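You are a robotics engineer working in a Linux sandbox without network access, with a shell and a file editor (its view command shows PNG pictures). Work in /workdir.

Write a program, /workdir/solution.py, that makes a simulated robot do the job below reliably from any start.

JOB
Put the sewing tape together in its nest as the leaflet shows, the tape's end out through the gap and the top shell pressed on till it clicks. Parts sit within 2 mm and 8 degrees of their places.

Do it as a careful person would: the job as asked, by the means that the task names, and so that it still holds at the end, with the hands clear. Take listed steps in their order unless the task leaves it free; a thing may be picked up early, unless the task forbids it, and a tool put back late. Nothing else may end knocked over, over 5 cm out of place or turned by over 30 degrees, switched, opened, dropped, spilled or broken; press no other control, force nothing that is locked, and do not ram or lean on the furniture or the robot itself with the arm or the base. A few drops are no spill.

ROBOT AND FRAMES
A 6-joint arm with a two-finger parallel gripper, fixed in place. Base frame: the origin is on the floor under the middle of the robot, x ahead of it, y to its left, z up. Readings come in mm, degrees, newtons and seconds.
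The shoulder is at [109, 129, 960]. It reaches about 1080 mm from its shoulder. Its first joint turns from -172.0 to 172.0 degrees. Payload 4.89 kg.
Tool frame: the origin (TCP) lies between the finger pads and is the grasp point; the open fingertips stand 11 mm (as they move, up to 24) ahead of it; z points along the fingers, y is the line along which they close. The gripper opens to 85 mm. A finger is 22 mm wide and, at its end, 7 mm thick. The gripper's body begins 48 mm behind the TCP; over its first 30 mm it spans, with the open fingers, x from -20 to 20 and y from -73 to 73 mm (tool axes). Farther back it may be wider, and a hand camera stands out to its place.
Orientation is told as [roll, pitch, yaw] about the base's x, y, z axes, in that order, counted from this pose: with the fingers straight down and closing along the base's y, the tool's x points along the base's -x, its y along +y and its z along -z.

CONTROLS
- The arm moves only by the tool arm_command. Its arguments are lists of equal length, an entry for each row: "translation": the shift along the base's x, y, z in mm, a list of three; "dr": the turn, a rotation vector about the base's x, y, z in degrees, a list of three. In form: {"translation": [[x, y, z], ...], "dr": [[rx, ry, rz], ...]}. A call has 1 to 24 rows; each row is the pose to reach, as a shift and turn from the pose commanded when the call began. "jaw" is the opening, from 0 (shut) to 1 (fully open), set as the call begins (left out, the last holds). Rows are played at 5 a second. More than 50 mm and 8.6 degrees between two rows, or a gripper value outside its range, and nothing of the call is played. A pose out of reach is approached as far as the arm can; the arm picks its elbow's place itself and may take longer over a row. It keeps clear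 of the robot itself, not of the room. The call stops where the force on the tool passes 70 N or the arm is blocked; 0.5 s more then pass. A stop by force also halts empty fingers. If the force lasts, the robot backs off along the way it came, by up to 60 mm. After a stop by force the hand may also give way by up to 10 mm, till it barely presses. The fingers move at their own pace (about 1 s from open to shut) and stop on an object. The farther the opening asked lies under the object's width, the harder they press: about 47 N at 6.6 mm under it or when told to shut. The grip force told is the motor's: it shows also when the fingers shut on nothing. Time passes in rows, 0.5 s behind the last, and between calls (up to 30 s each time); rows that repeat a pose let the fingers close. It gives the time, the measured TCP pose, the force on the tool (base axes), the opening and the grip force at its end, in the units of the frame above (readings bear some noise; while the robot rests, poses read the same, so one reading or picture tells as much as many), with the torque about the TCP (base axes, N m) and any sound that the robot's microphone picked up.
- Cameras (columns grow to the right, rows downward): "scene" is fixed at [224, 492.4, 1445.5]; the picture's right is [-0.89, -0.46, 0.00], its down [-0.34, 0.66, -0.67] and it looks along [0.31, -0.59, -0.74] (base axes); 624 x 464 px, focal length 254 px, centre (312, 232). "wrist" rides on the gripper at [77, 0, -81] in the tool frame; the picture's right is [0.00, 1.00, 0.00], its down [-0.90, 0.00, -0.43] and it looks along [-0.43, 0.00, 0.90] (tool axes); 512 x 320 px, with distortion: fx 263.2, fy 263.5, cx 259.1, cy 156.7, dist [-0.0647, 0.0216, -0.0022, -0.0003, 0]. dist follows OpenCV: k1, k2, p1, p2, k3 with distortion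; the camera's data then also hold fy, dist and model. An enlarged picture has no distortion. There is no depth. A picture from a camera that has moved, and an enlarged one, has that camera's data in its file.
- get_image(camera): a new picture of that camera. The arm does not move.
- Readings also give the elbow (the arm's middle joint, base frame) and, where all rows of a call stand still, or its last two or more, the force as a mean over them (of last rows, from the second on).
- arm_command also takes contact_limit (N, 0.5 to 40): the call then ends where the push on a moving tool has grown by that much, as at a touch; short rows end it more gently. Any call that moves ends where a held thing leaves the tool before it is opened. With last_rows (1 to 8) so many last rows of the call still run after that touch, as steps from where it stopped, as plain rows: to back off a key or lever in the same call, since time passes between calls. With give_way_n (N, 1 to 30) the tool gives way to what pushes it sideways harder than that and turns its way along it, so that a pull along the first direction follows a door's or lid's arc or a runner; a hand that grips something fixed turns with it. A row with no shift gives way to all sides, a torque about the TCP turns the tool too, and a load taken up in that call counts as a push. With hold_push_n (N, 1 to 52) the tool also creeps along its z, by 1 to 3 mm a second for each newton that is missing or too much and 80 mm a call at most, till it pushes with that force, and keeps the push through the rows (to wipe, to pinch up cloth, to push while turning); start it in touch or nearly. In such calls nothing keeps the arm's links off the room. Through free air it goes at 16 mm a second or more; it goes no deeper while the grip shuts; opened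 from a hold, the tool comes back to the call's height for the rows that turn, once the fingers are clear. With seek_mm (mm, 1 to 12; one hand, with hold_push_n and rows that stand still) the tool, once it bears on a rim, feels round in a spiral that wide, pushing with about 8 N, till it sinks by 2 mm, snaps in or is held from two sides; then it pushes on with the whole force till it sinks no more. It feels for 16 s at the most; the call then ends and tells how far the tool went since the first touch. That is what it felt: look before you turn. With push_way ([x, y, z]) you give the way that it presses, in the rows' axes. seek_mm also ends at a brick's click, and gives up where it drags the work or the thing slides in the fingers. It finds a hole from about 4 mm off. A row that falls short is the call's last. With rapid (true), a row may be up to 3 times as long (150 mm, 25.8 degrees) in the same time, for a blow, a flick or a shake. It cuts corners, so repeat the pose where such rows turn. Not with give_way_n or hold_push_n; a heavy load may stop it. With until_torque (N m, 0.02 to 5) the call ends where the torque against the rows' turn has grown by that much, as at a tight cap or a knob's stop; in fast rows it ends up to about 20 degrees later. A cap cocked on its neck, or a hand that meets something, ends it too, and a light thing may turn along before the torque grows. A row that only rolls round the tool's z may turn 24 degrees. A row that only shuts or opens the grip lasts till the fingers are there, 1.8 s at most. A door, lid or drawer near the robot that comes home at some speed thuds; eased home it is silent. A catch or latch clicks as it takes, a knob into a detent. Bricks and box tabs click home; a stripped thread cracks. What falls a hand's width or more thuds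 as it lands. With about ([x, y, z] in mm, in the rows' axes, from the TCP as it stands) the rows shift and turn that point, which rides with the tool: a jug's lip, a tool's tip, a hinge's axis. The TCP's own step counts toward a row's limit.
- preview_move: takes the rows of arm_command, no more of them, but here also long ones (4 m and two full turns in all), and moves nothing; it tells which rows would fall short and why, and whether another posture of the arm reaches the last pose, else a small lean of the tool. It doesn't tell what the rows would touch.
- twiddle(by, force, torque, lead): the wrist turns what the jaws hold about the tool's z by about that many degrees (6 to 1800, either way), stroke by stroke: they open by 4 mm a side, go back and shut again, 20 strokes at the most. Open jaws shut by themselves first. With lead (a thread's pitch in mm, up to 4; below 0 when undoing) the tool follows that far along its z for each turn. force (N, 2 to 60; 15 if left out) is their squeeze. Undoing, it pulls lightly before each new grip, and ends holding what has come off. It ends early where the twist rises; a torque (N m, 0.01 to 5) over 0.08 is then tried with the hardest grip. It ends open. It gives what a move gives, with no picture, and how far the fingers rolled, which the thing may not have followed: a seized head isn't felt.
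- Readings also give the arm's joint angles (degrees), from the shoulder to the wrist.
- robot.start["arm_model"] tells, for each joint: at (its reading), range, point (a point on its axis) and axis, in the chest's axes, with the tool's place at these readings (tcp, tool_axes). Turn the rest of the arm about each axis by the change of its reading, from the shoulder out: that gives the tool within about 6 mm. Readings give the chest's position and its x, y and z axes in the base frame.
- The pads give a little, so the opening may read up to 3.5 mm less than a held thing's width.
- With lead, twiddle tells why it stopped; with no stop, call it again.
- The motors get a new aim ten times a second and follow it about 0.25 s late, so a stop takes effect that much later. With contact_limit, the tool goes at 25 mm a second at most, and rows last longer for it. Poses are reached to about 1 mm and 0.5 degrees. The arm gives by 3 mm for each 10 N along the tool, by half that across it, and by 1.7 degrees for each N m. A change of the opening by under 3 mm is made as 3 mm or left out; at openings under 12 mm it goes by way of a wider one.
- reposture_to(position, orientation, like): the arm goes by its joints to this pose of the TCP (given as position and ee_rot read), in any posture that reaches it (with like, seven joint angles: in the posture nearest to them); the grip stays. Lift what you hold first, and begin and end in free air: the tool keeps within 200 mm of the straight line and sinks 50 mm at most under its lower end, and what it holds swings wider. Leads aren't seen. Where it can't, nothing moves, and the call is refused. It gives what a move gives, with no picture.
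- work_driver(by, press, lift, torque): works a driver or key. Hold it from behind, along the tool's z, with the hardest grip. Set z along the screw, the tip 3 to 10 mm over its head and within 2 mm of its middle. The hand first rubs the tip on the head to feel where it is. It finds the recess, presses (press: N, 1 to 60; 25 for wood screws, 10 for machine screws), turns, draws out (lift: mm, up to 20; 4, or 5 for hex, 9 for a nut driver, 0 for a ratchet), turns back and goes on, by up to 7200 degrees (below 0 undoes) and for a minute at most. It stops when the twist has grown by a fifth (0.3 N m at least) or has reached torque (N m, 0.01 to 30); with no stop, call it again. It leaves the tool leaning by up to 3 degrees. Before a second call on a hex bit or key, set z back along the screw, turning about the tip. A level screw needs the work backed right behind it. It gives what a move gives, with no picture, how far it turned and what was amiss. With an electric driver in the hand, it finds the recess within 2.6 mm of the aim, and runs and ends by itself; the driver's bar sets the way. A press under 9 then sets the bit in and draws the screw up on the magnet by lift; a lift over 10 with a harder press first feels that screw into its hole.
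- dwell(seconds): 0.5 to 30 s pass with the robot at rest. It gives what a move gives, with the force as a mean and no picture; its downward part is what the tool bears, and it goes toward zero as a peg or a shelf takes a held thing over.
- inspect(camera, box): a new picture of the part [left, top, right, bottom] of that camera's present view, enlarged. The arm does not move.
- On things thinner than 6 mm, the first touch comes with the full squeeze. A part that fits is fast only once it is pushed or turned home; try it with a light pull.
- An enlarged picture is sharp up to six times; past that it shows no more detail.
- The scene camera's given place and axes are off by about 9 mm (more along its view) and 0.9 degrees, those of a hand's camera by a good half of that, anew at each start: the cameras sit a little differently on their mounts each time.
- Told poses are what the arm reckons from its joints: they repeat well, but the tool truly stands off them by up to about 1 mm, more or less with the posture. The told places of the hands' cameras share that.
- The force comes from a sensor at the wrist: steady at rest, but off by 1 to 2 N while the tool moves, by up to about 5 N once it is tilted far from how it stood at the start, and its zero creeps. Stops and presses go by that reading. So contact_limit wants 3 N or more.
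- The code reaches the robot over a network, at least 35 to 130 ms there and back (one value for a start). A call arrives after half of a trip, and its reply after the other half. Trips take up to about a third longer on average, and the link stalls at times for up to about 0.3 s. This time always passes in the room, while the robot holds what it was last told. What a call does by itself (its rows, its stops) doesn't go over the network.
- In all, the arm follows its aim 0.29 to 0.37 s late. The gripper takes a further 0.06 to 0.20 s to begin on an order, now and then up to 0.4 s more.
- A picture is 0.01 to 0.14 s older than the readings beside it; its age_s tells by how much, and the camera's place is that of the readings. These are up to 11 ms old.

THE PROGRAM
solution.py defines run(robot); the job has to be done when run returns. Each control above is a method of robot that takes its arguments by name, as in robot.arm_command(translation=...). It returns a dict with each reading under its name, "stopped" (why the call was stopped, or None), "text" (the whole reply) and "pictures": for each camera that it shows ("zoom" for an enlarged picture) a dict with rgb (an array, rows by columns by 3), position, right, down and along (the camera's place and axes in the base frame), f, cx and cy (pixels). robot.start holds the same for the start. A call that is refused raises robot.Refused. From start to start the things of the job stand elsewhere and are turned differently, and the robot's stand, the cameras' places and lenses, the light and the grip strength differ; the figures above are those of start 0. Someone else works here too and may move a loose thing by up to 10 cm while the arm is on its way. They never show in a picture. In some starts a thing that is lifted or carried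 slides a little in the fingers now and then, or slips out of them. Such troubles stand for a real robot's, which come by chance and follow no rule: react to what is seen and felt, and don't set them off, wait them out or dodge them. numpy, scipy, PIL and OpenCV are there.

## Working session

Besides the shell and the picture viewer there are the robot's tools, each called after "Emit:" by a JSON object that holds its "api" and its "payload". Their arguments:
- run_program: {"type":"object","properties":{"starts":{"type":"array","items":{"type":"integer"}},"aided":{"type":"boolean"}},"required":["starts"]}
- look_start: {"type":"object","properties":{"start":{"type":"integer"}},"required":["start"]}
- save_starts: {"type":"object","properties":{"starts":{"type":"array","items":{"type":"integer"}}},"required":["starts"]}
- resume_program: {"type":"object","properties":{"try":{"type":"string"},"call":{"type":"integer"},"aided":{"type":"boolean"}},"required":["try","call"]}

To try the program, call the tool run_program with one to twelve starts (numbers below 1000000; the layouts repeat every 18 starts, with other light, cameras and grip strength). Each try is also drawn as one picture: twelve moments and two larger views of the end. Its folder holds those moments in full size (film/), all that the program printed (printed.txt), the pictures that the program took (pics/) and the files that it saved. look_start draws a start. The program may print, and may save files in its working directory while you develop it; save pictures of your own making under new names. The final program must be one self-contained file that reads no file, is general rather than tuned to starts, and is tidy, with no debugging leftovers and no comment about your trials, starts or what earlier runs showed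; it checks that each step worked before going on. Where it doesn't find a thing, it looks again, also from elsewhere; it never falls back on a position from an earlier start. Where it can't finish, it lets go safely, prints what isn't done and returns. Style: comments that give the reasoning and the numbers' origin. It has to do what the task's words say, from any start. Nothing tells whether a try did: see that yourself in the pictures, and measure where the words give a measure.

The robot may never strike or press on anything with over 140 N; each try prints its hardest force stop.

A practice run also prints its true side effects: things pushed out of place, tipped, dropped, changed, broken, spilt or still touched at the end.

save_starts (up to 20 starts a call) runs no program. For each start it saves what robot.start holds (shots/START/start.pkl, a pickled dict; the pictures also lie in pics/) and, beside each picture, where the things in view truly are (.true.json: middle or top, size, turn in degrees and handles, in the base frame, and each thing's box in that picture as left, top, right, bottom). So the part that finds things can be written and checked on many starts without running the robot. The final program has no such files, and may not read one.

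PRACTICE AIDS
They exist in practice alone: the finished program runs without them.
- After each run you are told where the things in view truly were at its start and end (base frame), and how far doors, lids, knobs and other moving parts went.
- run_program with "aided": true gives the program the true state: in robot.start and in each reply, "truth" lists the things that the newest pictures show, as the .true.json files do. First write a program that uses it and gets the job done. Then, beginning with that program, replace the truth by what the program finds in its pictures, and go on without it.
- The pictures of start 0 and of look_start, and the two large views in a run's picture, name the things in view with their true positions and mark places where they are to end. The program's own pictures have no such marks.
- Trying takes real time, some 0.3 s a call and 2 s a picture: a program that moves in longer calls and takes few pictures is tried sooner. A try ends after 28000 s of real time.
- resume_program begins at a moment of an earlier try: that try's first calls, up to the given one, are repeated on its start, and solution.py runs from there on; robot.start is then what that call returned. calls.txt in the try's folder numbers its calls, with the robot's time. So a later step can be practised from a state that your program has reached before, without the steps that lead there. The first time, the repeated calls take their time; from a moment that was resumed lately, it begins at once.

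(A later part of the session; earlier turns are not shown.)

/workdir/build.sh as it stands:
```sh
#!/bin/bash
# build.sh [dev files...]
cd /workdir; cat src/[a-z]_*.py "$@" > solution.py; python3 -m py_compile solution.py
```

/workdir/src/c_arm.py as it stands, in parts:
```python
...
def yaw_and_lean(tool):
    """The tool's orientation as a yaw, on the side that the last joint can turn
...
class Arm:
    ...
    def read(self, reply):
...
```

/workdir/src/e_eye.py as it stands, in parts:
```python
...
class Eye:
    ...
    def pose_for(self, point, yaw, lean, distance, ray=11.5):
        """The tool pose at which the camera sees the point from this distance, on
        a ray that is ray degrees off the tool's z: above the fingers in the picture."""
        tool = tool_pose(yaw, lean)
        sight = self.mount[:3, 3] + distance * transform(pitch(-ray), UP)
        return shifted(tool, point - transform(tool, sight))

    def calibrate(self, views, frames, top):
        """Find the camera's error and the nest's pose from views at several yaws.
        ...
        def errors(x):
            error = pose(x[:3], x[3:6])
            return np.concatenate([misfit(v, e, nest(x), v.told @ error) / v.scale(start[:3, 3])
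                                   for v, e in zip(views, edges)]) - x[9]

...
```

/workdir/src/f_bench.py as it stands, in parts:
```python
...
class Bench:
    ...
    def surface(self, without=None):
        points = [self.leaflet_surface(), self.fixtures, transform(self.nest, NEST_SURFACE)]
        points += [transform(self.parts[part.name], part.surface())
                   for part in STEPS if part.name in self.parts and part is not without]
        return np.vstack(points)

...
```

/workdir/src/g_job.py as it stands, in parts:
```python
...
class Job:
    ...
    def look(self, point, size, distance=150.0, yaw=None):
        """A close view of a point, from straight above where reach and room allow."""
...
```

```bash
cd /workdir && cat src/c_arm.py src/d_vision.py
```

```text
# ---------------------------------------------------------------- the arm

FINGERS_DOWN = np.diag([-1.0, 1.0, -1.0, 1.0])
FULL_OPENING = 85.0


def tool_pose(yaw, lean=0.0, position=(0, 0, 0)):
    """The tool turned by yaw and leaning about its closing line; a positive
    lean raises the camera."""
    return pose(position) @ spin(yaw) @ pitch(lean) @ FINGERS_DOWN


def fingertip(gap):
    """How far the fingertips stand ahead of the TCP: they swing on links of 57 mm.
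    The numbers fit the heights at which they touch a flat top."""
    return 10.8 + 57.15 * (np.sqrt(1 - (gap / 114.3 - 0.095) ** 2) - 0.7615)


def hand_boxes(gap):
    """The hand as boxes (low and high corners) in the tool frame, from side views."""
    tip, half = fingertip(gap), gap / 2
    finger = [((-11, half, tip - 38), (11, half + 7.3, tip)),           # pad
              ((-8, half, tip - 40), (8, half + 13.5, tip - 6)),        # its backing
              ((-15, half, tip - 60), (15, half + 33, tip - 30))]       # links
    other = [((lo[0], -hi[1], lo[2]), (hi[0], -lo[1], hi[2])) for lo, hi in finger]
    rest = [((-20, -75, -100), (20, 75, -45)),                          # palm
            ((-40, -40, -200), (40, 40, -92)),                          # body
            ((-60, -60, -300), (60, 60, -190)),                         # wrist
            ((35, -18, -122), (100, 18, -76)),                          # camera
            ((-56, -18, -122), (-30, 18, -76))]                         # box opposite it
    return np.array(finger + other + rest, float)


def box_corners(boxes):
    picks = np.array([(i, j, k) for i in (0, 1) for j in (0, 1) for k in (0, 1)])
    return boxes[:, picks, np.arange(3)]


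def posture(tool):
    """The first joint, the last joint and the span from shoulder to wrist at a
    tool pose. The lengths are those of the robot's arm model."""
    wrist = tool[:3, 3] - 242 * tool[:3, 2] - (60, 0, 960)
    first = heading(wrist) - np.degrees(np.arcsin(134 / max(np.hypot(*wrist[:2]), 134)))
    link = np.cross(tool[:3, 2], direction(first + 90))
    link /= np.linalg.norm(link)
    wrist = wrist - 100 * link
    last = heading((-link @ tool[:3, 0], link @ tool[:3, 1]))
    return first, last, np.hypot(wrist @ direction(first), wrist[2])


def reachable(tool):
    """The stretched arm spans 817 mm and the last joint ends at 175 degrees."""
    _, last, span = posture(tool)
    return span < 810 and abs(last) < 166


def yaw_and_lean(tool):
    """The tool's orientation as a yaw, on the side that the last joint can turn
    through, followed by a rotation vector that is level."""
    x, y, z, w = Rotation.from_matrix((tool @ FINGERS_DOWN)[:3, :3]).as_quat()
    first, last, _ = posture(tool)
    yaw = first - last + wrap(2 * np.degrees(np.arctan2(z, w)) - first + last)
    return np.r_[yaw, rotation_vector(spin(-yaw) @ tool @ FINGERS_DOWN)]


def path(start, goal, step, turn_step=8.0):
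    """Poses that lead from start to goal in a straight line."""
    a, b = yaw_and_lean(start), yaw_and_lean(goal)
    shift = goal[:3, 3] - start[:3, 3]
    count = int(max(np.linalg.norm(shift) / step, np.linalg.norm(b - a) / turn_step)) + 1
    poses = []
    for share in np.arange(1, count + 1) / count:
        angles = a + (b - a) * share
        poses.append(pose(start[:3, 3] + shift * share) @ spin(angles[0])
                     @ pose(turn=angles[1:]) @ FINGERS_DOWN)
    return poses


class Arm:
    """Moves the tool to poses in the base frame and keeps the last readings."""

    def __init__(self, robot):
        self.robot = robot
        self.read(robot.start)

    def read(self, reply):
        self.reply = reply
        self.tool = pose(reply['position'])
        self.tool[:3, :3] = Rotation.from_euler('xyz', reply['ee_rot'], degrees=True).as_matrix()
        self.tool = self.tool @ FINGERS_DOWN
        self.force = np.array(reply['ft_force'], float)
        self.gap = reply['finger_gap']
        return reply['stopped']

    def play(self, poses, **options):
        """Run through the poses; returns why the arm stopped early, or None."""
        base = self.tool
        for first in range(0, len(poses), 24):
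            rows = poses[first:first + 24]
            stopped = self.read(self.robot.arm_command(
                translation=[(row[:3, 3] - base[:3, 3]).tolist() for row in rows],
                dr=[rotation_vector(row @ inverse(base)).tolist() for row in rows], **options))
            if stopped:
                return stopped
            base = rows[-1]
        return None

    def move(self, goal, step=30.0, **options):
        return self.play(path(self.tool, goal, step) + [goal], **options)

    def shift(self, shift, step=30.0, **options):
        return self.move(shifted(self.tool, shift), step, **options)

    def settle(self, goal, tolerance=0.25):
        """Joint friction leaves the tool up to 1 mm off, so aim again from the reading."""
        for _ in range(6):
            error = (goal[:3, 3] - self.tool[:3, 3]) * (1, 1, 0.5)
            turn = np.linalg.norm(rotation_vector(goal @ inverse(self.tool)))
            if (np.linalg.norm(error) < tolerance and turn < 0.5) or self.move(goal):
                break

    def grip(self, gap):
        """Set the opening; the still rows give the fingers time for a full stroke."""
        rows = 4 + int(abs(gap - self.gap) / 15)
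        return self.play([self.tool] * rows, jaw=float(np.clip(gap / FULL_OPENING, 0, 1)))

    def rest(self, seconds=0.5):
        return self.read(self.robot.dwell(seconds=seconds))


# ---------------------------------------------------------------- pictures

def smooth(image, sigma):
    return cv2.GaussianBlur(image, (0, 0), max(sigma, 0.3))


def sample(image, pixels, outside=np.nan):
    return map_coordinates(image, [pixels[..., 1], pixels[..., 0]], order=1, cval=outside)


def channel(rgb, colour, scale):
    """One channel of a picture in which things of that colour are high. Ratios
    are used, so neither exposure nor shadows matter much. scale is pixels per mm."""
    red, green, blue = np.moveaxis(smooth(rgb, 0.9) + 12, -1, 0)
    if colour == 'red':
        return 3 * (red - (green + blue) / 2) / (red + green + blue)
    if colour == 'green':
        return 4 * (green - (red + blue) / 2) / (red + green + blue)
    light = np.log(red + green)
    if colour == 'wire':
        # Bare wire has no colour of its own; it shows as fine, strong detail.
        detail = np.abs(smooth(light, 0.08 * scale) - smooth(light, 0.25 * scale))
        return np.log(smooth(detail, 0.12 * scale) + 0.01) / 2
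    return -light if colour == 'dark' else light


def camera_frame(picture):
    frame = pose(picture['position'])
    u, _, v = np.linalg.svd(np.array([picture[k] for k in ('right', 'down', 'along')], float).T)
    frame[:3, :3] = u @ v
    return frame


class View:
    """An enlarged picture of the hand camera. error is the camera's true pose
    in its told frame; tool and gap tell where the fingers were."""

    def __init__(self, picture, error, tool, gap):
        self.rgb = picture['rgb'].astype(np.float32)
        self.focal = picture['f']
        self.centre = np.array([picture['cx'], picture['cy']]) - 0.5
        self.told = camera_frame(picture)
        self.camera = self.told @ error
        self.tool, self.gap = tool, gap
        self.channels = {}

    def project(self, points, camera=None):
        camera = self.camera if camera is None else camera
        local = (points - camera[:3, 3]) @ camera[:3, :3]
        return local[..., :2] / np.maximum(local[..., 2:], 1) * self.focal + self.centre

    def scale(self, point):
        """Pixels per mm at a point."""
        return self.focal / ((point - self.camera[:3, 3]) @ self.camera[:3, 2])

    def channel(self, colour, point):
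        if colour not in self.channels:
            self.channels[colour] = channel(self.rgb, colour, self.scale(point))
        return self.channels[colour]

    def free(self, points):
        """Which points lie in the picture and are not hidden by the fingers."""
        mask = np.ones(self.rgb.shape[:2], np.uint8)
        boxes = hand_boxes(self.gap)[:6] + np.array([[-0.7], [0.7]])
        for corners in box_corners(boxes):
            hull = cv2.convexHull(self.project(transform(self.tool, corners)).astype(np.int32))
            cv2.fillConvexPoly(mask, hull, 0)
        return sample(mask.astype(np.float32), self.project(points), 0) > 0.9

    def plan(self, points):
        """The picture's colours at a grid of points: a view from straight above."""
        pixels = self.project(points).astype(np.float32)
        return cv2.remap(self.rgb, pixels[..., 0], pixels[..., 1], cv2.INTER_LINEAR,
                         borderMode=cv2.BORDER_REPLICATE)


# ---------------------------------------------------------------- outline fitting

def visible_edge(view, outline, frame):
    """The outline's points that form the edge in this view (in the thing's
    frame), and the edge's normals in the picture."""
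    pixels = view.project(transform(frame, outline.points))
    foot = outline.points[:, 0]
    along = view.project(transform(frame, foot + 0.1 * np.cross(UP, outline.normals))) - pixels[:, 0]
    outward = view.project(transform(frame, foot + 0.1 * outline.normals)) - pixels[:, 0]
    normals = along[:, ::-1] * (1, -1)
    normals *= np.sign((normals * outward).sum(1))[:, None]
    normals /= np.linalg.norm(normals, axis=1)[:, None] + 1e-12
    farthest = (pixels * normals[:, None]).sum(2).argmax(1)
    points = outline.points[np.arange(len(foot)), farthest]
    free = view.free(transform(frame, points))
    return points[free], normals[free]


def contrast(inner, outer, colour):
    """The step across an edge. White things can be shaded darker than the ground."""
    step = np.nan_to_num(inner - outer)
    return np.maximum(step, -0.6 * step) if colour == 'white' else step


def search(view, outline, colour, frame, shifts, blur):
    """The shift of a thing at which its outline fits the picture best, and the
    fit's score from 0 to 1. blur (mm) matches the spacing of the shifts."""
    points, normals = visible_edge(view, outline, frame)
    if len(points) < 8:
        return frame, 0.0
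    scale = view.scale(frame[:3, 3])
    image = smooth(view.channel(colour, frame[:3, 3]), 0.5 * blur * scale)
    pixels = view.project(transform(frame, points) + shifts[:, None])
    across = normals * max(blur * scale, 1.5)
    step = contrast(sample(image, pixels - across), sample(image, pixels + across), colour)
    scores = np.tanh(step / 0.2).mean(1)
    return shifted(frame, shifts[scores.argmax()]), float(scores.max())


def level_shifts(reach, step):
    steps = np.arange(-reach, reach + step / 2, step)
    return grid(steps, steps).reshape(-1, 3)


def find_edges(view, outline, colour, frame, reach):
    """Look across the outline, up to reach mm each way, for the sharpest step.
    Returns the outline's points, the edge's pixels and normals, and how many
    points were in sight."""
    points, normals = visible_edge(view, outline, frame)
    pixels = view.project(transform(frame, points))
    width = max(reach * view.scale(frame[:3, 3]), 2.5) + 1
    offsets = np.arange(-width, width + 0.01, 0.25)
    profile = sample(view.channel(colour, frame[:3, 3]),
                     pixels[:, None] + offsets[:, None] * normals[:, None])
    steps = contrast(profile[:, :-8], profile[:, 8:], colour)
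    best = steps.argmax(1)
    good = (best > 0) & (best < steps.shape[1] - 1) & (steps.max(1, initial=0) > 0.025)
    edge = pixels + offsets[best + 4][:, None] * normals
    return points[good], edge[good], normals[good], len(points)


def misfit(view, edges, frame, camera=None):
    """How far (pixels) the found edges lie outside the outline at this pose."""
    points, pixels, normals, _ = edges
    return ((pixels - view.project(transform(frame, points), camera)) * normals).sum(1)


def fit(views, outline, colour, frame, leeway, axes=None):
    """Refine a pose so that the outline lies on the edges of all views.

    leeway tells how far (mm, degrees) the pose may plausibly move along and
    about the axes (the base's, if none are given). Blur makes things look a
    little fatter or thinner, so an even margin is fitted too. Returns the pose
    and the share of the outline that matches in the worst view."""
    axes = np.eye(3) if axes is None else axes
    leeway = np.r_[leeway, 0.08]

    def moved(x):
        change = x * leeway
        return (pose(frame[:3, 3] + axes @ change[:3], axes @ change[3:6])
                @ shifted(frame, -frame[:3, 3]))

    def errors(x):
        return [misfit(view, e, moved(x)) / view.scale(frame[:3, 3]) - x[6] * leeway[6]
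                for view, e in zip(views, edges)]

    def cost(x):
        scaled = np.concatenate(errors(x)) / 0.1
        return np.r_[np.sign(scaled) * np.sqrt(np.log1p(scaled ** 2)), 1.5 * x]

    x = np.zeros(7)
    for reach in (1.2, 0.7, 0.45):
        edges = [find_edges(view, outline, colour, moved(x), reach) for view in views]
        x = least_squares(cost, x, method='lm').x
    shares = [np.sum(np.abs(error) < 0.22) / max(e[3], 12) for error, e in zip(errors(x), edges)]
    return moved(x), float(min(shares))
```

```bash
cd /workdir && cat src/e_eye.py src/f_bench.py
```

```text
def key_angle(view, part, frame):
    """The turn of a keyed part about its axis, from the mark that it carries: the
    lower shell's eyelet, the spool's yellow tape, the top shell's white print.
    Returns the turned pose, or None if the mark does not show."""
    radii, height, half_width, offset = {
        LOWER.name: ((28.5, 34), 5.8, 7, 180),
        SPOOL.name: ((24, 30), 9.3, 2, 0),
        TOP.name: ((12.5, 23), 15.8, 44, 180)}[part.name]
    angles = np.arange(0, 360, 0.5)
    points = transform(frame, direction(angles)[:, None] * np.arange(*radii, 0.25)[:, None] + UP * height)
    red, green, blue = np.moveaxis(view.rgb + 12, -1, 0)
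    if part is LOWER:
        image = view.channel('red', frame[:3, 3]) > 0.3
    elif part is SPOOL:
        image = np.minimum(red, green) > 1.25 * blue
    else:
        size = int(2.5 * view.scale(frame[:3, 3])) | 1
        light = smooth(np.log(green), 0.7)
        image = cv2.morphologyEx(light, cv2.MORPH_TOPHAT, np.ones((size, size))) > 0.3
    marks = (sample(image.astype(np.float32), view.project(points), 0) * view.free(points)).mean(1)
    offsets = wrap(angles[None] - angles[:, None])
    middle = ((np.abs(offsets) <= half_width) @ marks).argmax()
    inside = np.abs(offsets[middle]) <= half_width + 5
    total = np.cumsum(marks[inside][np.argsort(offsets[middle][inside])])
    if total[-1] < 0.25 * half_width:
        return None
    # Midway between the mark's two ends, so that uneven letters do not matter.
    ends = np.interp(np.array([0.04, 0.96]) * total[-1], total, np.sort(offsets[middle][inside]))
    return frame @ spin(angles[middle] + ends.mean() + 0.25 + offset)


class Eye:
    """The hand camera."""

    def __init__(self, robot, arm):
        self.robot, self.arm = robot, arm
        self.lens = robot.start['pictures']['wrist']
        self.mounts = [inverse(arm.tool) @ camera_frame(self.lens)]
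        self.error = np.eye(4)

    @property
    def mount(self):
        """The camera's true pose in the tool frame; readings are averaged."""
        last = self.mounts[-1]
        changes = [inverse(last) @ m for m in self.mounts[1:] or self.mounts]
        mean = pose(np.mean([c[:3, 3] for c in changes], 0),
                    np.mean([rotation_vector(c) for c in changes], 0))
        return last @ mean @ self.error

    def take(self, box):
        picture = self.robot.inspect(camera='wrist', box=[int(round(v)) for v in box])['pictures']['zoom']
        self.mounts.append(inverse(self.arm.tool) @ camera_frame(picture))
        return View(picture, self.error, self.arm.tool, self.arm.gap)

    def zoom(self, point, size):
        """An enlarged view, about size mm high, round a point."""
        self.arm.rest()
        x, y, depth = transform(inverse(self.arm.tool @ self.mount), point)
        lens, radius2 = self.lens, (x * x + y * y) / depth ** 2
        focal = lens['f'] * (1 + lens['dist'][0] * radius2 + lens['dist'][1] * radius2 ** 2)
        full = np.array(lens['rgb'].shape[1::-1]) / 2
        # Past six times an enlargement shows nothing more.
        half = full * np.clip(size / 2 * focal / depth / full[1], 1 / 6, 1)
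        middle = np.clip(np.array([x, y]) / depth * focal + (lens['cx'], lens['cy']), half, 2 * full - half)
        return self.take(np.r_[middle - half, middle + half])

    def in_hand(self, point, size):
        """A view of what the fingers hold, free of the arm readings' noise."""
        view = self.zoom(point, size)
        view.camera = view.tool @ self.mount
        return view

    def pose_for(self, point, yaw, lean, distance, ray=11.5):
        """The tool pose at which the camera sees the point from this distance, on
        a ray that is ray degrees off the tool's z: above the fingers in the picture."""
        tool = tool_pose(yaw, lean)
        sight = self.mount[:3, 3] + distance * transform(pitch(-ray), UP)
        return shifted(tool, point - transform(tool, sight))

    def calibrate(self, views, frames, top):
        """Find the camera's error and the nest's pose from views at several yaws.
        Turning shows the camera's level offset; the plate's height (top), which
        was felt, gives the rest. Returns the nest's pose and the misfit in mm."""
        edges = [find_edges(v, NEST_OUTLINE, 'dark', f, 0.6) for v, f in zip(views, frames)]
        start = frames[-1].copy()
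        start[2, 3] = top

        def nest(x):
            return shifted(start @ spin(x[8]), (x[6], x[7], 0))

        def errors(x):
            error = pose(x[:3], x[3:6])
            return np.concatenate([misfit(v, e, nest(x), v.told @ error) / v.scale(start[:3, 3])
                                   for v, e in zip(views, edges)]) - x[9]

        x = least_squares(errors, np.zeros(10), loss='soft_l1', f_scale=0.3).x
        self.error = pose(x[:3], x[3:6])
        return nest(x), float(np.median(np.abs(errors(x))))


# ---------------------------------------------------------------- the bench

def clearance(tool, gap, obstacles):
    """The least distance from the hand to points on the tops of other things.
    Points under the hand's lowest corner are passed over."""
    boxes = hand_boxes(gap)
    lowest = transform(tool, box_corners(boxes))[..., 2].min()
    points = transform(inverse(tool), obstacles[obstacles[:, 2] > lowest - 0.2])
    points = points[(np.abs(points[:, :2]) < 125).all(1)][:, None]
    outside = np.maximum(np.maximum(boxes[:, 0] - points, points - boxes[:, 1]), 0)
    return float(np.sqrt((outside ** 2).sum(2).min(initial=1e4)))


class Bench:
    """What is known of the bench: where things are and what is in the way."""

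    def __init__(self):
        self.height = 730.0     # a usual bench; it is measured at the nest
        self.nest = None
        self.axis = None        # the nest's pose, centred on the seated lower shell
        self.leaflet = None     # origin in the middle of its lower edge, y up its face
        self.fixtures = np.zeros((0, 3))
        self.parts = {}
        self.seated = []

    def leaflet_surface(self):
        if self.leaflet is None:
            return np.zeros((0, 3))
        return transform(self.leaflet, slab(440, 330, 0, 10) + (0, 165, 0))

    def surface(self, without=None):
        points = [self.leaflet_surface(), self.fixtures, transform(self.nest, NEST_SURFACE)]
        points += [transform(self.parts[part.name], part.surface())
                   for part in STEPS if part.name in self.parts and part is not without]
        return np.vstack(points)

    def stack_top(self):
        """The height of the highest point that a part has to pass on its way in."""
        return self.nest[2, 3] + max([3.9] + [part.seat + part.height for part in self.seated])
```

```bash
cd /workdir && cat src/g_job.py dev/hook.py dev/run_aided.py dev/mont.py
```

```text
# ---------------------------------------------------------------- the job

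CARRY_HEIGHT = 48.0     # over the bench; the open assembly, the tallest thing passed, is 40 high
TOUCH = 4.0             # N: just above the force reading's error in motion


class Job:
    def __init__(self, robot):
        self.robot = robot
        self.arm = Arm(robot)
        self.eye = Eye(robot, self.arm)
        self.bench = Bench()
        self.held = None        # the part in the hand
        self.hold = None        # its pose in the tool frame

    # ------------------------------------------------------------ getting about

    def lowest(self, tool):
        """The height of the lowest point of the fingers and of what they hold."""
        points = box_corners(hand_boxes(self.arm.gap)).reshape(-1, 3)
        if self.held:
            points = np.vstack([points, transform(self.hold, self.held.surface()),
                                transform(self.hold, disc(self.held.radius, 0))])
        return transform(tool, points)[:, 2].min()

    def travel(self, goal):
        """Go up, across at a height that clears the bench's things, and down."""
        def raised(tool, height):
            return shifted(tool, UP * max(0.0, self.bench.height + height - self.lowest(tool)))

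        obstacles = self.bench.leaflet_surface()
        for height in CARRY_HEIGHT + np.arange(0, 300, 25):
            start, end = raised(self.arm.tool, height), raised(goal, height)
            across = [raised(tool, height) for tool in path(start, end, 35)]
            if all(clearance(tool, self.arm.gap, obstacles) > 8 for tool in across):
                break
        poses = path(self.arm.tool, start, 15) + across + path(end, goal, 15) + [goal]
        self.check(self.arm.play(poses))

    def check(self, stopped):
        if stopped:
            raise Trouble(f'the arm stopped: {stopped}')

    def look(self, point, size, distance=150.0, yaw=None):
        """A close view of a point, from straight above where reach and room allow."""
        yaw = yaw_and_lean(self.arm.tool)[0] if yaw is None else yaw
        options = [(abs(turn) / 90 + abs(lean - 11.5) / 8 + extra / 30, yaw + turn, lean, distance + extra)
                   for turn in range(-180, 180, 15) for lean in (11.5, 0, 22, -12, 33, -24, 44)
                   for extra in (0, 35, 80, 160)]
        obstacles = self.bench.surface()
        for _, *option in sorted(options):
            tool = self.eye.pose_for(point, *option)
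            if (reachable(tool) and self.lowest(tool) > self.bench.height + 35
                    and clearance(tool, self.arm.gap, obstacles) > 12):
                self.travel(tool)
                return self.eye.zoom(point, size)
        raise Trouble('there is no place to look from')

    def lower(self, depth, limit=TOUCH, step=1.0):
        """Go straight down by depth or until the force has grown by limit."""
        return self.arm.play(path(self.arm.tool, shifted(self.arm.tool, -UP * depth), step),
                             contact_limit=limit)

    # ------------------------------------------------------------ the nest

    def see_nest(self, view):
        frame, _ = search(view, NEST_OUTLINE, 'dark', self.bench.nest, level_shifts(24, 1.0), 1.2)
        frame, share = fit([view], NEST_OUTLINE, 'dark', frame, (3, 3, 10, 1, 1, 5))
        if share < 0.5:
            raise Trouble('the nest does not show')
        return frame

    def calibrate(self):
        bench, views, frames = self.bench, [], []
        middle = bench.nest[:3, 3]
        for yaw, distance in ((-100, 185), (-10, 280), (80, 185), (150, 185)):
            views.append(self.look(middle, 105, distance, yaw))
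            frames.append(self.see_nest(views[-1]))
        bench.nest, _ = self.eye.calibrate(views, frames, np.mean([f[2, 3] for f in frames]))
        # Feel the plate's height with the fingertips, between the arcs.
        self.arm.grip(14)
        self.travel(tool_pose(90, 0, bench.nest[:3, 3] + UP * (fingertip(14) + 22)))
        if not self.lower(44, 3, 2.0):
            raise Trouble('the nest was not felt')
        self.arm.shift(UP * 2.5)
        self.lower(6, 3, 0.5)
        top = self.arm.tool[2, 3] - fingertip(self.arm.gap)
        self.arm.shift(UP * 20)
        bench.nest, miss = self.eye.calibrate(views, frames, top)
        if miss > 0.4:
            raise Trouble('the views of the nest do not agree')
        bench.height = top - NEST_PLATE[2]
        bench.axis = bench.nest

    # ------------------------------------------------------------ picking

    def grasps(self, part, frame):
        """Ways to hold a part that stands upright, as (cost, yaw, tool pose about the
        part's foot). The tool leans only for reach, and is set off along its pads
        only for room. A leaning pad takes the part just inside its lowest corner."""
        tip = fingertip(part.width)
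        for lean in (0, 10, 18, 26, 32, 38, -10, -18):
            if lean:
                inset = min(1.3 / np.tan(np.radians(abs(lean))), 6.0)
                corner = transform(tool_pose(0, lean), (-np.sign(lean) * 11, 0, tip))
                places = [(abs(lean) / 3 + 8, (-np.sign(lean) * inset, 0, part.tips - 0.2) - corner)]
            else:
                offsets = (0, 4, -4, 7.5, -7.5) if part.radius < 12 else (0,)
                places = [(abs(x) / 2, (x, 0, part.tips + tip)) for x in offsets]
            for cost, position in places:
                yield cost, tool_pose(0, lean, position)

    def seats(self, part):
        turns = (0,) if part.keyed else range(0, 360, 10)
        return [shifted(self.bench.axis @ spin(turn), UP * part.seat) for turn in turns]

    def room(self, tool, part, obstacles):
        """The fingers' least distance to other things, open or shut."""
        if not (reachable(tool) and reachable(shifted(tool, UP * 45))):
            return -1.0
        return min(clearance(tool, gap, obstacles) for gap in (part.width, part.width + 6))

    def plan_grasp(self, part, frame):
        """The tool pose to take a part with, so that it can also be seated."""
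        obstacles = self.bench.surface(without=part)
        yaw = yaw_and_lean(self.arm.tool)[0]
        base = pose(frame[:3, 3]) @ spin(heading(frame[:3, 0]))
        near = obstacles[np.hypot(*(obstacles - base[:3, 3]).T[:2]) < 260]
        best, best_cost = None, np.inf
        for cost, grasp in sorted(self.grasps(part, frame), key=lambda g: g[0]):
            for turn in range(0, 360, 5):
                if cost >= best_cost:
                    break
                hold = spin(turn) @ grasp
                tool = base @ hold
                room = self.room(tool, part, near)
                if room > 0.7 and part.keyed:
                    room = min(room, self.room(self.seats(part)[0] @ hold, part, obstacles))
                if room > 0.7:
                    total = cost + 12 / min(room, 12) + abs(yaw_and_lean(tool)[0] - yaw) / 200
                    if total < best_cost:
                        best, best_cost = tool, total
        if best is None:
            raise Trouble(f'there is no room to grip the {part.name}')
        return best

    def middle(self, part, frame):
        return transform(frame, UP * part.height / 2)

    def view_size(self, part):
        return 2 * (np.hypot(*part.surface().T[:2]).max() + 7)

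    def sight(self, part, guess):
        """Look at a part from above; returns the view and the part's pose in it."""
        view = self.look(self.middle(part, guess), self.view_size(part) + 8)
        step = min(part.radius / 12, 1.0)
        frame, _ = search(view, part.outline, part.colour, guess, level_shifts(10, step), step)
        frame, share = fit([view], part.outline, part.colour, frame, (2, 2, 4, 0.3, 0.3, 0))
        self.note('sight', part, frame, share, view)
        if share < 0.4:
            raise Trouble(f'the {part.name} is not where it was')
        if part.keyed:
            frame = key_angle(view, part, frame)
            if frame is None:
                raise Trouble(f'the mark on the {part.name} does not show')
        return view, frame

    def second_sight(self, part, first, frame):
        """Look again from where the tool is now. The first view fixes a ray on which
        the part lies; this one tells where along it, and that it is still there."""
        view = self.eye.zoom(self.middle(part, frame), self.view_size(part) + 8)
        ray = frame[:3, 3] - first.camera[:3, 3]
        shifts = np.arange(-16, 16, 0.4)[:, None] * ray / np.linalg.norm(ray)
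        frame, _ = search(view, part.outline, part.colour, frame, shifts, 0.4)
        frame, share = fit([first, view], part.outline, part.colour, frame, (2, 2, 3, 1, 1, 0))
        self.note('second', part, frame, share, view)
        if share < 0.35:
            raise Trouble(f'the {part.name} has moved')
        return frame

    def pick(self, part):
        arm = self.arm
        arm.grip(part.width + 6)
        first, frame = self.sight(part, self.bench.parts[part.name])
        self.travel(shifted(self.plan_grasp(part, frame), UP * (part.height + 22)))
        frame = self.bench.parts[part.name] = self.second_sight(part, first, frame)
        tool = self.plan_grasp(part, frame)
        above = shifted(tool, UP * (part.height - part.tips + 5))
        if np.linalg.norm(yaw_and_lean(tool) - yaw_and_lean(arm.tool)) > 10:
            self.travel(above)
        arm.settle(above, 0.4)
        self.lower(arm.tool[2, 3] - tool[2, 3], step=2.0)
        if arm.tool[2, 3] > tool[2, 3] + 1.0:
            arm.shift(UP * 25)
            raise Trouble(f'the fingers met something beside the {part.name}')
        arm.settle(tool, 0.4)
        hold = inverse(arm.tool) @ frame
        hold[1, 3] = 0
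        arm.grip(part.width - 4)
        self.say('gripped', arm.gap, arm.reply['finger_force'], arm.force)
        if not part.width - 3.7 < arm.gap < part.width + 1.5:
            arm.grip(part.width + 6)
            raise Trouble(f'the fingers did not close on the {part.name}')
        self.held, self.hold = part, hold
        self.see_hold()
        del self.bench.parts[part.name]
        self.check(arm.shift(UP * 25, 3.0))
        self.say('lifted', arm.gap, arm.reply['finger_force'], arm.force)
        self.see_hold()

    def see_hold(self):
        """Measure how the part lies in the hand."""
        part, tool = self.held, self.arm.tool
        frame = tool @ self.hold
        view = self.eye.in_hand(self.middle(part, frame), self.view_size(part))
        frame = view.tool @ self.hold
        seen, share = fit([view], part.outline, part.colour, frame, (2, 0.3, 2, 0.5, 3, 0), view.tool[:3, :3])
        self.note('hold', part, seen, share, view)
        change = inverse(view.tool) @ seen
        self.say('hold change', change[:3, 3] - self.hold[:3, 3], rotation_vector(change @ inverse(self.hold)))

    # ------------------------------------------------------------ placing

    def plan_seat(self, part):
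        obstacles = self.bench.surface()
        yaw = yaw_and_lean(self.arm.tool)[0]
        options = []
        for seat in self.seats(part):
            tool = seat @ inverse(self.hold)
            room = self.room(tool, part, obstacles)
            if room > 0.3:
                options.append((12 / min(room, 12) + abs(yaw_and_lean(tool)[0] - yaw) / 200, len(options), tool))
        if not options:
            raise Trouble(f'the {part.name} cannot be seated as it is held')
        return min(options)[2]

    def seat(self, part):
        arm, bench = self.arm, self.bench
        tool = self.plan_seat(part)
        entry = bench.stack_top() - (bench.nest[2, 3] + part.seat) + 2.5
        self.travel(shifted(tool, UP * (entry + 8)))
        self.see_hold()
        arm.settle(shifted(tool, UP * entry))
        self.say('above', arm.tool[:3, 3] - tool[:3, 3])
        stopped = self.lower(arm.tool[2, 3] - tool[2, 3] + 2)
        self.say('seated', arm.tool[:3, 3] - tool[:3, 3], arm.force, stopped)
        if part is TOP:
            for _ in range(8):
                arm.shift(-UP * 1.5)
                self.say('press', arm.tool[:3, 3] - tool[:3, 3], arm.force, arm.reply['text'].split('chest axes')[-1][60:])
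                if arm.force[2] > 45:
                    break
            arm.shift(UP * arm.force[2] * 0.28)
        self.see_hold()
        arm.grip(part.width + 5)
        self.held = None
        arm.shift(UP * 25, 5.0)
        bench.parts[part.name] = tool @ self.hold
        bench.seated.append(part)
        view, frame = self.sight(part, bench.parts[part.name])
        self.say('placed', (inverse(bench.nest) @ frame)[:3, 3], rotation_vector(inverse(bench.nest) @ frame))
        if part is LOWER:
            bench.axis = shifted(bench.nest, (frame[:3, 3] - bench.nest[:3, 3]) * (1, 1, 0))

    def note(self, *_):
        pass

    def say(self, *_):
        pass


# ======== development hook ========
import pickle, time
np.set_printoptions(precision=2, suppress=True, linewidth=200)
TN={'lower shell':'lower tape shell','spring drum':'spring drum','spool':'tape spool','brake ring':'brake ring','button spring':'button spring','rewind button':'rewind button','top shell':'top tape shell'}
class Spy:
    def __init__(s,r):
        s.r=r; s.start=r.start; s.Refused=r.Refused; s.T={}; s.n=0; s.upd(r.start)
    def upd(s,o):
        for t in o.get('truth',[]): s.T[t['name']]=t
    def __getattr__(s,k):
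        f=getattr(s.r,k)
        def g(**kw):
            o=f(**kw); s.upd(o); s.n+=1
            if k=='inspect': s.pic=o['pictures']['zoom']
            for key in o:
                if 'sound' in key or 'heard' in key: print('   SOUND',key,o[key])
            return o
        return g
_cnt=[0]
def _note(self,tag,part,frame,share,view):
    _cnt[0]+=1; t=self.robot.T.get(TN.get(part.name)) 
    print(f'[{self.robot.n}] #{_cnt[0]} {tag} {part.name} foot',frame[:3,3],'yaw %.1f slant %.1f share %.2f'%(heading(frame[:3,0]),slant(frame),share), ('| true',t['centre'],t['foot_top_z'],t['yaw'],t['tilt']) if t else '')
    im=cv2.resize(view.rgb.clip(0,255).astype('u1'),None,fx=1.5,fy=1.5,interpolation=cv2.INTER_CUBIC)
    pts,_=visible_edge(view,part.outline,frame)
    for u in view.project(transform(frame,pts)): cv2.circle(im,tuple(np.round(u*1.5+.25).astype(int)),1,(0,255,255),-1)
    cv2.imwrite(f'n{_cnt[0]:03d}_{tag}.jpg',im[...,::-1])
    d={k:v for k,v in view.__dict__.items() if k!='channels'}; d['rgb']=d['rgb'].astype('u1')
    pickle.dump(dict(view=d,tag=tag,part=part.name,frame=frame,share=share,truth=t,hold=self.hold,nest=self.bench.nest),open(f'n{_cnt[0]:03d}_{tag}.pkl','wb'))
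def _say(self,*a): print(f'[{self.robot.n}]  ',*[round(x,2) if isinstance(x,float) else x for x in a])
Job.note=_note; Job.say=_say
def run(robot):
    robot=Spy(robot); job=Job(robot); b=job.bench; arm=job.arm
    arm.move(tool_pose(0,0,(arm.tool[0,3],min(arm.tool[1,3],250),1040)))
    for x,t in ((540,11.5),(720,11.5),(780,-12)):
        tool=tool_pose(0,t); arm.move(shifted(tool,np.array([x,200,1110])-transform(tool,job.eye.mount[:3,3]))); arm.rest()
        for box in ([50,20,270,180],[242,20,462,180]):
            v=job.eye.take(box)
            P=grid(np.arange(400,1000,1.),np.arange(-50,450,1.),744); im=v.plan(P)+5; ok=v.free(P)
            m=((im[...,2]>1.5*im[...,0])&ok).astype('f4'); 
            k=np.zeros((81,81),'f4'); q=np.round(transform(spin(-90),NEST_SURFACE[np.abs(NEST_SURFACE[:,2]-3.9)<.1])).astype(int); k[q[:,1]+40,q[:,0]+40]=1
            s=cv2.filter2D(m,-1,k/k.sum()-1/k.size); i=np.unravel_index(s.argmax(),s.shape)
            if b.nest is None or s.max()>best: best=s.max(); b.nest=pose(P[i]-UP*2)@spin(-90)
    L=robot.T['sewing tape leaflet']; b.leaflet=pose(L['centre'][:2]+[730])@spin(L['yaw'])@pose((0,-97,0),(54,0,0))
    print(b.nest[:3,3],best)
    job.calibrate(); print('nest',b.nest[:3,3],heading(b.nest[:3,0]),'err',job.eye.error[:3,3],rotation_vector(job.eye.error))
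    for p in STEPS:
        t=robot.T[TN[p.name]]; F=pose(t['centre'][:2]+[t['foot_top_z'][0]])@spin(t['yaw']-90)
        b.parts[p.name]=F@pose(({'lower shell':4,'spool':-8}.get(p.name,0),0,0))
    for p in STEPS:
        job.pick(p); job.seat(p)
    job.look(b.nest[:3,3],100)
import sys
from PIL import Image, ImageDraw
def mont(files,out,cols,scale=1.0,label=True):
    ims=[Image.open(f).convert('RGB') for f in files]
    ims=[i.resize((int(i.width*scale),int(i.height*scale)),Image.LANCZOS) for i in ims]
    w=max(i.width for i in ims);h=max(i.height for i in ims)
    W=Image.new('RGB',(w*cols,h*((len(ims)+cols-1)//cols)))
    for k,i in enumerate(ims):
        if label: ImageDraw.Draw(i).text((3,3),'/'.join(files[k].split('/')[-3:])[-40:],fill=(255,255,0))
        W.paste(i,((k%cols)*w,(k//cols)*h))
    W.save(out)
if __name__=='__main__':
    mont(sys.argv[4:],sys.argv[1],int(sys.argv[2]),float(sys.argv[3]))
```

```bash
cd /workdir && cat runs/009_start1/printed.txt | head -40; ls runs/009_start1 runs/009_start1/pics; cat runs/009_start1/calls.txt | cut -c1-150 | head -80; cat dev/common.py
```

```text
[712. 168. 742.] 0.6006527
nest [710.87 169.99 742.3 ] -106.68646035948986 err [-0.67 -0.36  2.58] [ 0.39 -3.69 16.14]
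[35] #1 sight lower shell foot [656.71  47.82 729.73] yaw 165.0 slant 0.0 share 0.85 ('| true', [660.0, 48.0, 740.0], [730.0, 751.0], -105.0, 0)
[38] #2 second lower shell foot [656.72  47.78 729.74] yaw 148.8 slant 0.9 share 0.07 ('| true', [660.0, 48.0, 740.0], [730.0, 751.0], -105.0, 0)
Traceback (most recent call last):
  File "solution.py", line 964, in run
    job.pick(p); job.seat(p)
    ~~~~~~~~^^^
  File "solution.py", line 829, in pick
    frame = self.bench.parts[part.name] = self.second_sight(part, first, frame)
                                          ~~~~~~~~~~~~~~~~~^^^^^^^^^^^^^^^^^^^^
  File "solution.py", line 821, in second_sight
    raise Trouble(f'the {part.name} has moved')
<run_path>.Trouble: the lower shell has moved
runs/009_start1:
calls.txt
film
film.png
n001_sight.jpg
n001_sight.pkl
n002_second.jpg
n002_second.pkl
pics
printed.txt
solution.py

runs/009_start1/pics:
000_scene.json
000_scene.png
000_wrist.json
000_wrist.png
004_zoom.json
004_zoom.png
005_zoom.json
005_zoom.png
009_zoom.json
009_zoom.png
010_zoom.json
010_zoom.png
013_zoom.json
013_zoom.png
014_zoom.json
014_zoom.png
018_zoom.json
018_zoom.png
022_zoom.json
022_zoom.png
026_zoom.json
026_zoom.png
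030_zoom.json
030_zoom.png
043_zoom.json
043_zoom.png
047_zoom.json
047_zoom.png
1 1.3 s arm_command
2 3.1 s arm_command
3 4.2 s dwell
4 4.3 s inspect
5 4.4 s inspect
6 6.6 s arm_command
7 7.7 s dwell
8 7.8 s inspect
9 7.9 s inspect
10 9.7 s arm_command
11 10.8 s dwell
12 10.9 s inspect
13 11.0 s inspect
14 15.0 s arm_command
15 16.1 s dwell
16 16.2 s inspect
17 20.0 s arm_command
18 21.1 s dwell
19 21.2 s inspect
20 25.1 s arm_command
21 26.1 s dwell
22 26.2 s inspect
23 29.5 s arm_command
24 30.5 s dwell
25 30.6 s inspect
26 34.1 s arm_command
27 37.1 s arm_command
28 40.7 s arm_command
29 41.9 s arm_command
30 44.6 s arm_command
31 45.8 s arm_command
32 48.5 s arm_command
33 50.5 s arm_command
34 51.6 s dwell
35 51.7 s inspect
36 54.9 s arm_command
37 55.9 s dwell
38 56.0 s inspect
import numpy as np, cv2, pickle
from scipy.spatial.transform import Rotation as Rot
R0=np.diag([-1.,1,-1])
class Arm:
    def __init__(s,robot):
        s.r=robot; s.p=np.array(robot.start['position'],float)
        s.R=Rot.from_euler('xyz',robot.start['ee_rot'],degrees=True)
    def go(s,p,R=None,**kw):
        p=np.array(p,float); R=s.R if R is None else R
        rv=(R*s.R.inv()).as_rotvec(degrees=True); d=p-s.p
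        n=int(max(1,np.ceil(np.linalg.norm(d)/40),np.ceil(np.linalg.norm(rv)/8)))
        k=0
        while k<n:
            m=min(23,n-k)
            f=[(i+1)/n for i in range(m)]+[m/n]
            o=s.r.arm_command(translation=[(d*x).tolist() for x in f],dr=[(rv*x).tolist() for x in f],**kw)
            k+=m
        s.p=p;s.R=R
        return o
def proj(c,P):
    d=np.array(P)-c['position']
    return c['cx']+c['f']*d@c['right']/(d@c['along']), c['cy']+c['f']*d@c['down']/(d@c['along'])
def RZ(a): return Rot.from_euler('z',a,degrees=True)
def RY(a): return Rot.from_euler('y',a,degrees=True)
def view(a,T,yaw,tilt,dist,size,name,look=(-0.2,0,0.98)):
    R=RZ(yaw)*RY(tilt); Rm=R.as_matrix()@R0
    l=Rm@np.array(look)
    a.go(np.array(T)-l*dist-Rm@np.array([77,0,-81]),R)
    c=a.r.get_image(camera='wrist')['pictures']['wrist']
    x,y=proj(c,T); h=max(27,size/2*c['f']/dist); w=h*1.6
    z=a.r.inspect(camera='wrist',box=[int(max(0,x-w)),int(max(0,y-h)),int(min(512,x+w)),int(min(320,y+h))])['pictures']['zoom']
    cv2.imwrite(name+'.png',z['rgb'][:,:,::-1]); pickle.dump(z,open(name+'.pkl','wb'))
    return z
```

View /workdir/start0/pics/000_scene.png

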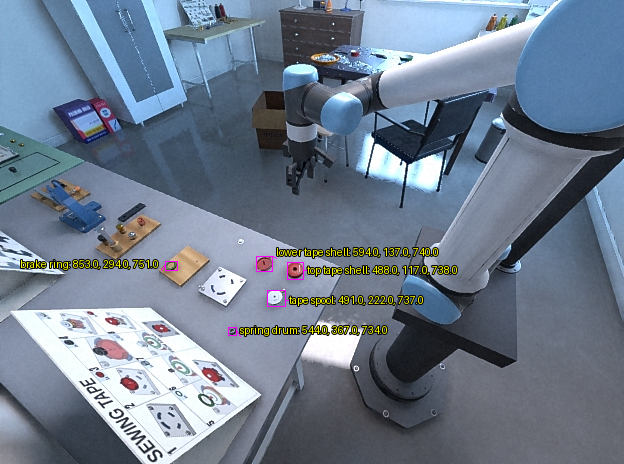

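```bash
cd /workdir && python3 - <<'E'
import re
s=open('src/g_job.py').read()
s=s.replace('''    def look(self, point, size, distance=150.0, yaw=None):
        """A close view of a point, from straight above where reach and room allow."""
        yaw = yaw_and_lean(self.arm.tool)[0] if yaw is None else yaw
        options = [(abs(turn) / 90 + abs(lean - 11.5) / 8 + extra / 30, yaw + turn, lean, distance + extra)
                   for turn in range(-180, 180, 15) for lean in (11.5, 0, 22, -12, 33, -24, 44)
                   for extra in (0, 35, 80, 160)]
        obstacles = self.bench.surface()
        for _, *option in sorted(options):
            tool = self.eye.pose_for(point, *option)
''','''    def look(self, point, size, distance=150.0, yaw=None, ray=11.5, wish=11.5):
        """A close view of a point, with the tool's lean as near to the wish as reach
        and room allow. Where lean and ray are equal, the view is from straight above."""
        yaw = yaw_and_lean(self.arm.tool)[0] if yaw is None else yaw
        options = [(abs(turn) / 90 + abs(lean - wish) / 8 + extra / 30, yaw + turn, lean, distance + extra)
                   for turn in range(-180, 180, 15) for lean in (11.5, 0, 22, -12, 33, -24, 44)
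                   for extra in (0, 35, 80, 160)]
        obstacles = self.bench.surface()
        for _, *option in sorted(options):
            tool = self.eye.pose_for(point, *option, ray)
''')
s=s.replace('''        for yaw, distance in ((-100, 185), (-10, 280), (80, 185), (150, 185)):
            views.append(self.look(middle, 105, distance, yaw))
''','''        # Half of the views are from above, half are aslant like those of a held part.
        for yaw, distance, ray, lean in ((-100, 185, 11.5, 11.5), (-40, 160, 32, 0),
                                         (80, 260, 11.5, 11.5), (140, 160, 32, 0)):
            views.append(self.look(middle, 105, distance, yaw, ray, lean))
''')
open('src/g_job.py','w').write(s)
s=open('src/e_eye.py').read()
s=s.replace('''        x = least_squares(errors, np.zeros(10), loss='soft_l1', f_scale=0.3).x
''','''        # The mount is known to be off by about 5 mm and half a degree.
        x = least_squares(lambda x: np.r_[errors(x), x[:3] / 25, x[3:6] / 2.5], np.zeros(10),
                          loss='soft_l1', f_scale=0.3).x
''')
open('src/e_eye.py','w').write(s)
s=open('dev/run_aided.py').read()
s=s.replace("job.calibrate(); print","job.calibrate(); print")
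open('dev/run_aided.py','w').write(s)
E
./build.sh dev/hook.py dev/run_aided.py
```

```text
(no output)
```

Emit:
{"api": "run_program", "payload": {"starts": [1], "aided": true}}

```text
start 1: the program crashed; ended at 126 s after 91 calls; force stops 0; side effects: tp drum is still touched; picture: runs/010_start1/film.png
truly, at the start (base frame, mm): lower tape shell middle [660.0, 48.0, 740.0], turned -105.0 degrees; spring drum middle [610.0, 148.0, 734.0], turned 63.0 degrees; tape spool middle [525.0, 178.0, 737.0], turned -96.0 degrees; brake ring middle [897.0, 128.0, 751.0], turned 34.0 degrees; button spring middle [642.0, 230.0, 733.0], turned -96.0 degrees; rewind button middle [515.0, 108.0, 735.0], turned 54.0 degrees; top tape shell middle [611.0, 285.0, 738.0], turned -80.0 degrees; small parts board middle [892.0, 90.0, 741.0], turned 34.0 degrees; sewing tape leaflet middle [767.0, 439.0, 863.0], turned 1.0 degrees
truly, at the end (base frame, mm): lower tape shell middle [710.0, 174.0, 752.0], turned 0.0 degrees; spring drum middle [611.0, 149.0, 759.0], turned 64.0 degrees; tape spool middle [525.0, 178.0, 737.0], turned -96.0 degrees; rewind button middle [515.0, 108.0, 735.0], turned 54.0 degrees; top tape shell middle [611.0, 285.0, 738.0], turned -80.0 degrees; small parts board middle [892.0, 90.0, 741.0], turned 34.0 degrees; sewing tape leaflet middle [767.0, 439.0, 863.0], turned 1.0 degrees
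change [-0.71 -0.    1.42] [-0.19 -0.37 -0.  ]
[47]   lifted 54.1 19.7 [-0.4 -0.2 -0.7]
[49] #4 hold lower shell foot [656.81  47.99 754.04] yaw 165.3 slant 1.2 share 0.79 ('| true', [660.0, 48.0, 765.0], [754.0, 775.0], -105.0, 0)
[49]   hold change [-0.5  -0.05  1.25] [-0.21  0.1  -0.  ]
[52] #5 hold lower shell foot [710.62 169.71 755.67] yaw -90.1 slant 0.9 share 0.73 ('| true', [711.0, 173.0, 767.0], [755.0, 778.0], 0.0, 1)
[52]   hold change [-0.57  0.02  1.54] [-0.26 -0.1  -0.  ]
[58]   above [-0.12  0.56  6.1 ]
[59]   seated [-0.22  0.56  1.1 ] [ 0.2 -0.1  0.9] stopped in row 9: the force on the tool changed by as much as was asked; the commanded pose now lies on the row's line, as far along as the tool got
[61] #6 hold lower shell foot [710.09 169.78 743.49] yaw -90.1 slant 1.3 share 0.60 ('| true', [710.0, 174.0, 753.0], [742.0, 764.0], 0.0, 1)
[61]   hold change [0.15 0.07 0.01] [-0.08  0.79 -0.  ]
[66] #7 sight lower shell foot [710.39 170.75 740.41] yaw -90.1 slant 0.4 share 0.47 ('| true', [710.0, 174.0, 752.0], [742.0, 763.0], 0.0, 0)
[66]   placed [-1.31 -0.05 -1.99] [ 0.   -0.    0.06]
[70] #8 sight spring drum foot [610.78 147.8  730.32] yaw -27.0 slant 0.0 share 1.00 ('| true', [610.0, 148.0, 734.0], [730.0, 738.0], 63.0, 0)
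[73] #9 second spring drum foot [610.96 147.77 730.31] yaw -27.0 slant 1.4 share 0.97 ('| true', [610.0, 148.0, 734.0], [730.0, 738.0], 63.0, 0)
[86]   gripped 19.5 19.3 [ 0.1  0.2 -0.1]
[88] #10 hold spring drum foot [611.55 149.59 726.88] yaw -26.9 slant 4.5 share 0.79 ('| true', [611.0, 149.0, 734.0], [730.0, 738.0], 64.0, 0)
[88]   hold change [-2.31 -0.14  3.45] [-0.1   4.02 -0.  ]
[89]   lifted 19.5 18.8 [-0.1 -0.4 -0.4]
[91] #11 hold spring drum foot [611.46 148.42 754.86] yaw -27.0 slant 1.2 share 1.00 ('| true', [611.0, 149.0, 759.0], [755.0, 762.0], 64.0, 0)
[91]   hold change [-0.96 -0.09  0.26] [-0.14 -0.12 -0.  ]
Traceback (most recent call last):
  File "solution.py", line 969, in run
    job.pick(p); job.seat(p)
                 ~~~~~~~~^^^
  File "solution.py", line 887, in seat
    tool = self.plan_seat(part)
  File "solution.py", line 882, in plan_seat
    raise Trouble(f'the {part.name} cannot be seated as it is held')
<run_path>.Trouble: the spring drum cannot be seated as it is held
```

```bash
cd /workdir && head -8 runs/010_start1/printed.txt; python3 dev/mont.py /tmp/m.png 3 0.62 runs/010_start1/n00[2-9]*.jpg runs/010_start1/n01*.jpg
```

```text
[712. 168. 742.] 0.5685826
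nest [710.45 169.45 742.4 ] -90.0779599029609 err [ 1.   -0.63  2.35] [ 0.3  -0.17 -0.1 ]
[35] #1 sight lower shell foot [656.56  48.25 729.67] yaw 165.0 slant 0.0 share 0.85 ('| true', [660.0, 48.0, 740.0], [730.0, 751.0], -105.0, 0)
[38] #2 second lower shell foot [656.53  48.22 730.59] yaw 165.3 slant 1.2 share 0.81 ('| true', [660.0, 48.0, 740.0], [730.0, 751.0], -105.0, 0)
[44]   gripped 54.1 19.0 [0.  0.4 0.6]
[46] #3 hold lower shell foot [657.23  48.08 729.37] yaw 165.3 slant 0.8 share 0.75 ('| true', [660.0, 48.0, 740.0], [730.0, 751.0], -105.0, 0)
[46]   hold change [-0.71 -0.    1.42] [-0.19 -0.37 -0.  ]
[47]   lifted 54.1 19.7 [-0.4 -0.2 -0.7]
```

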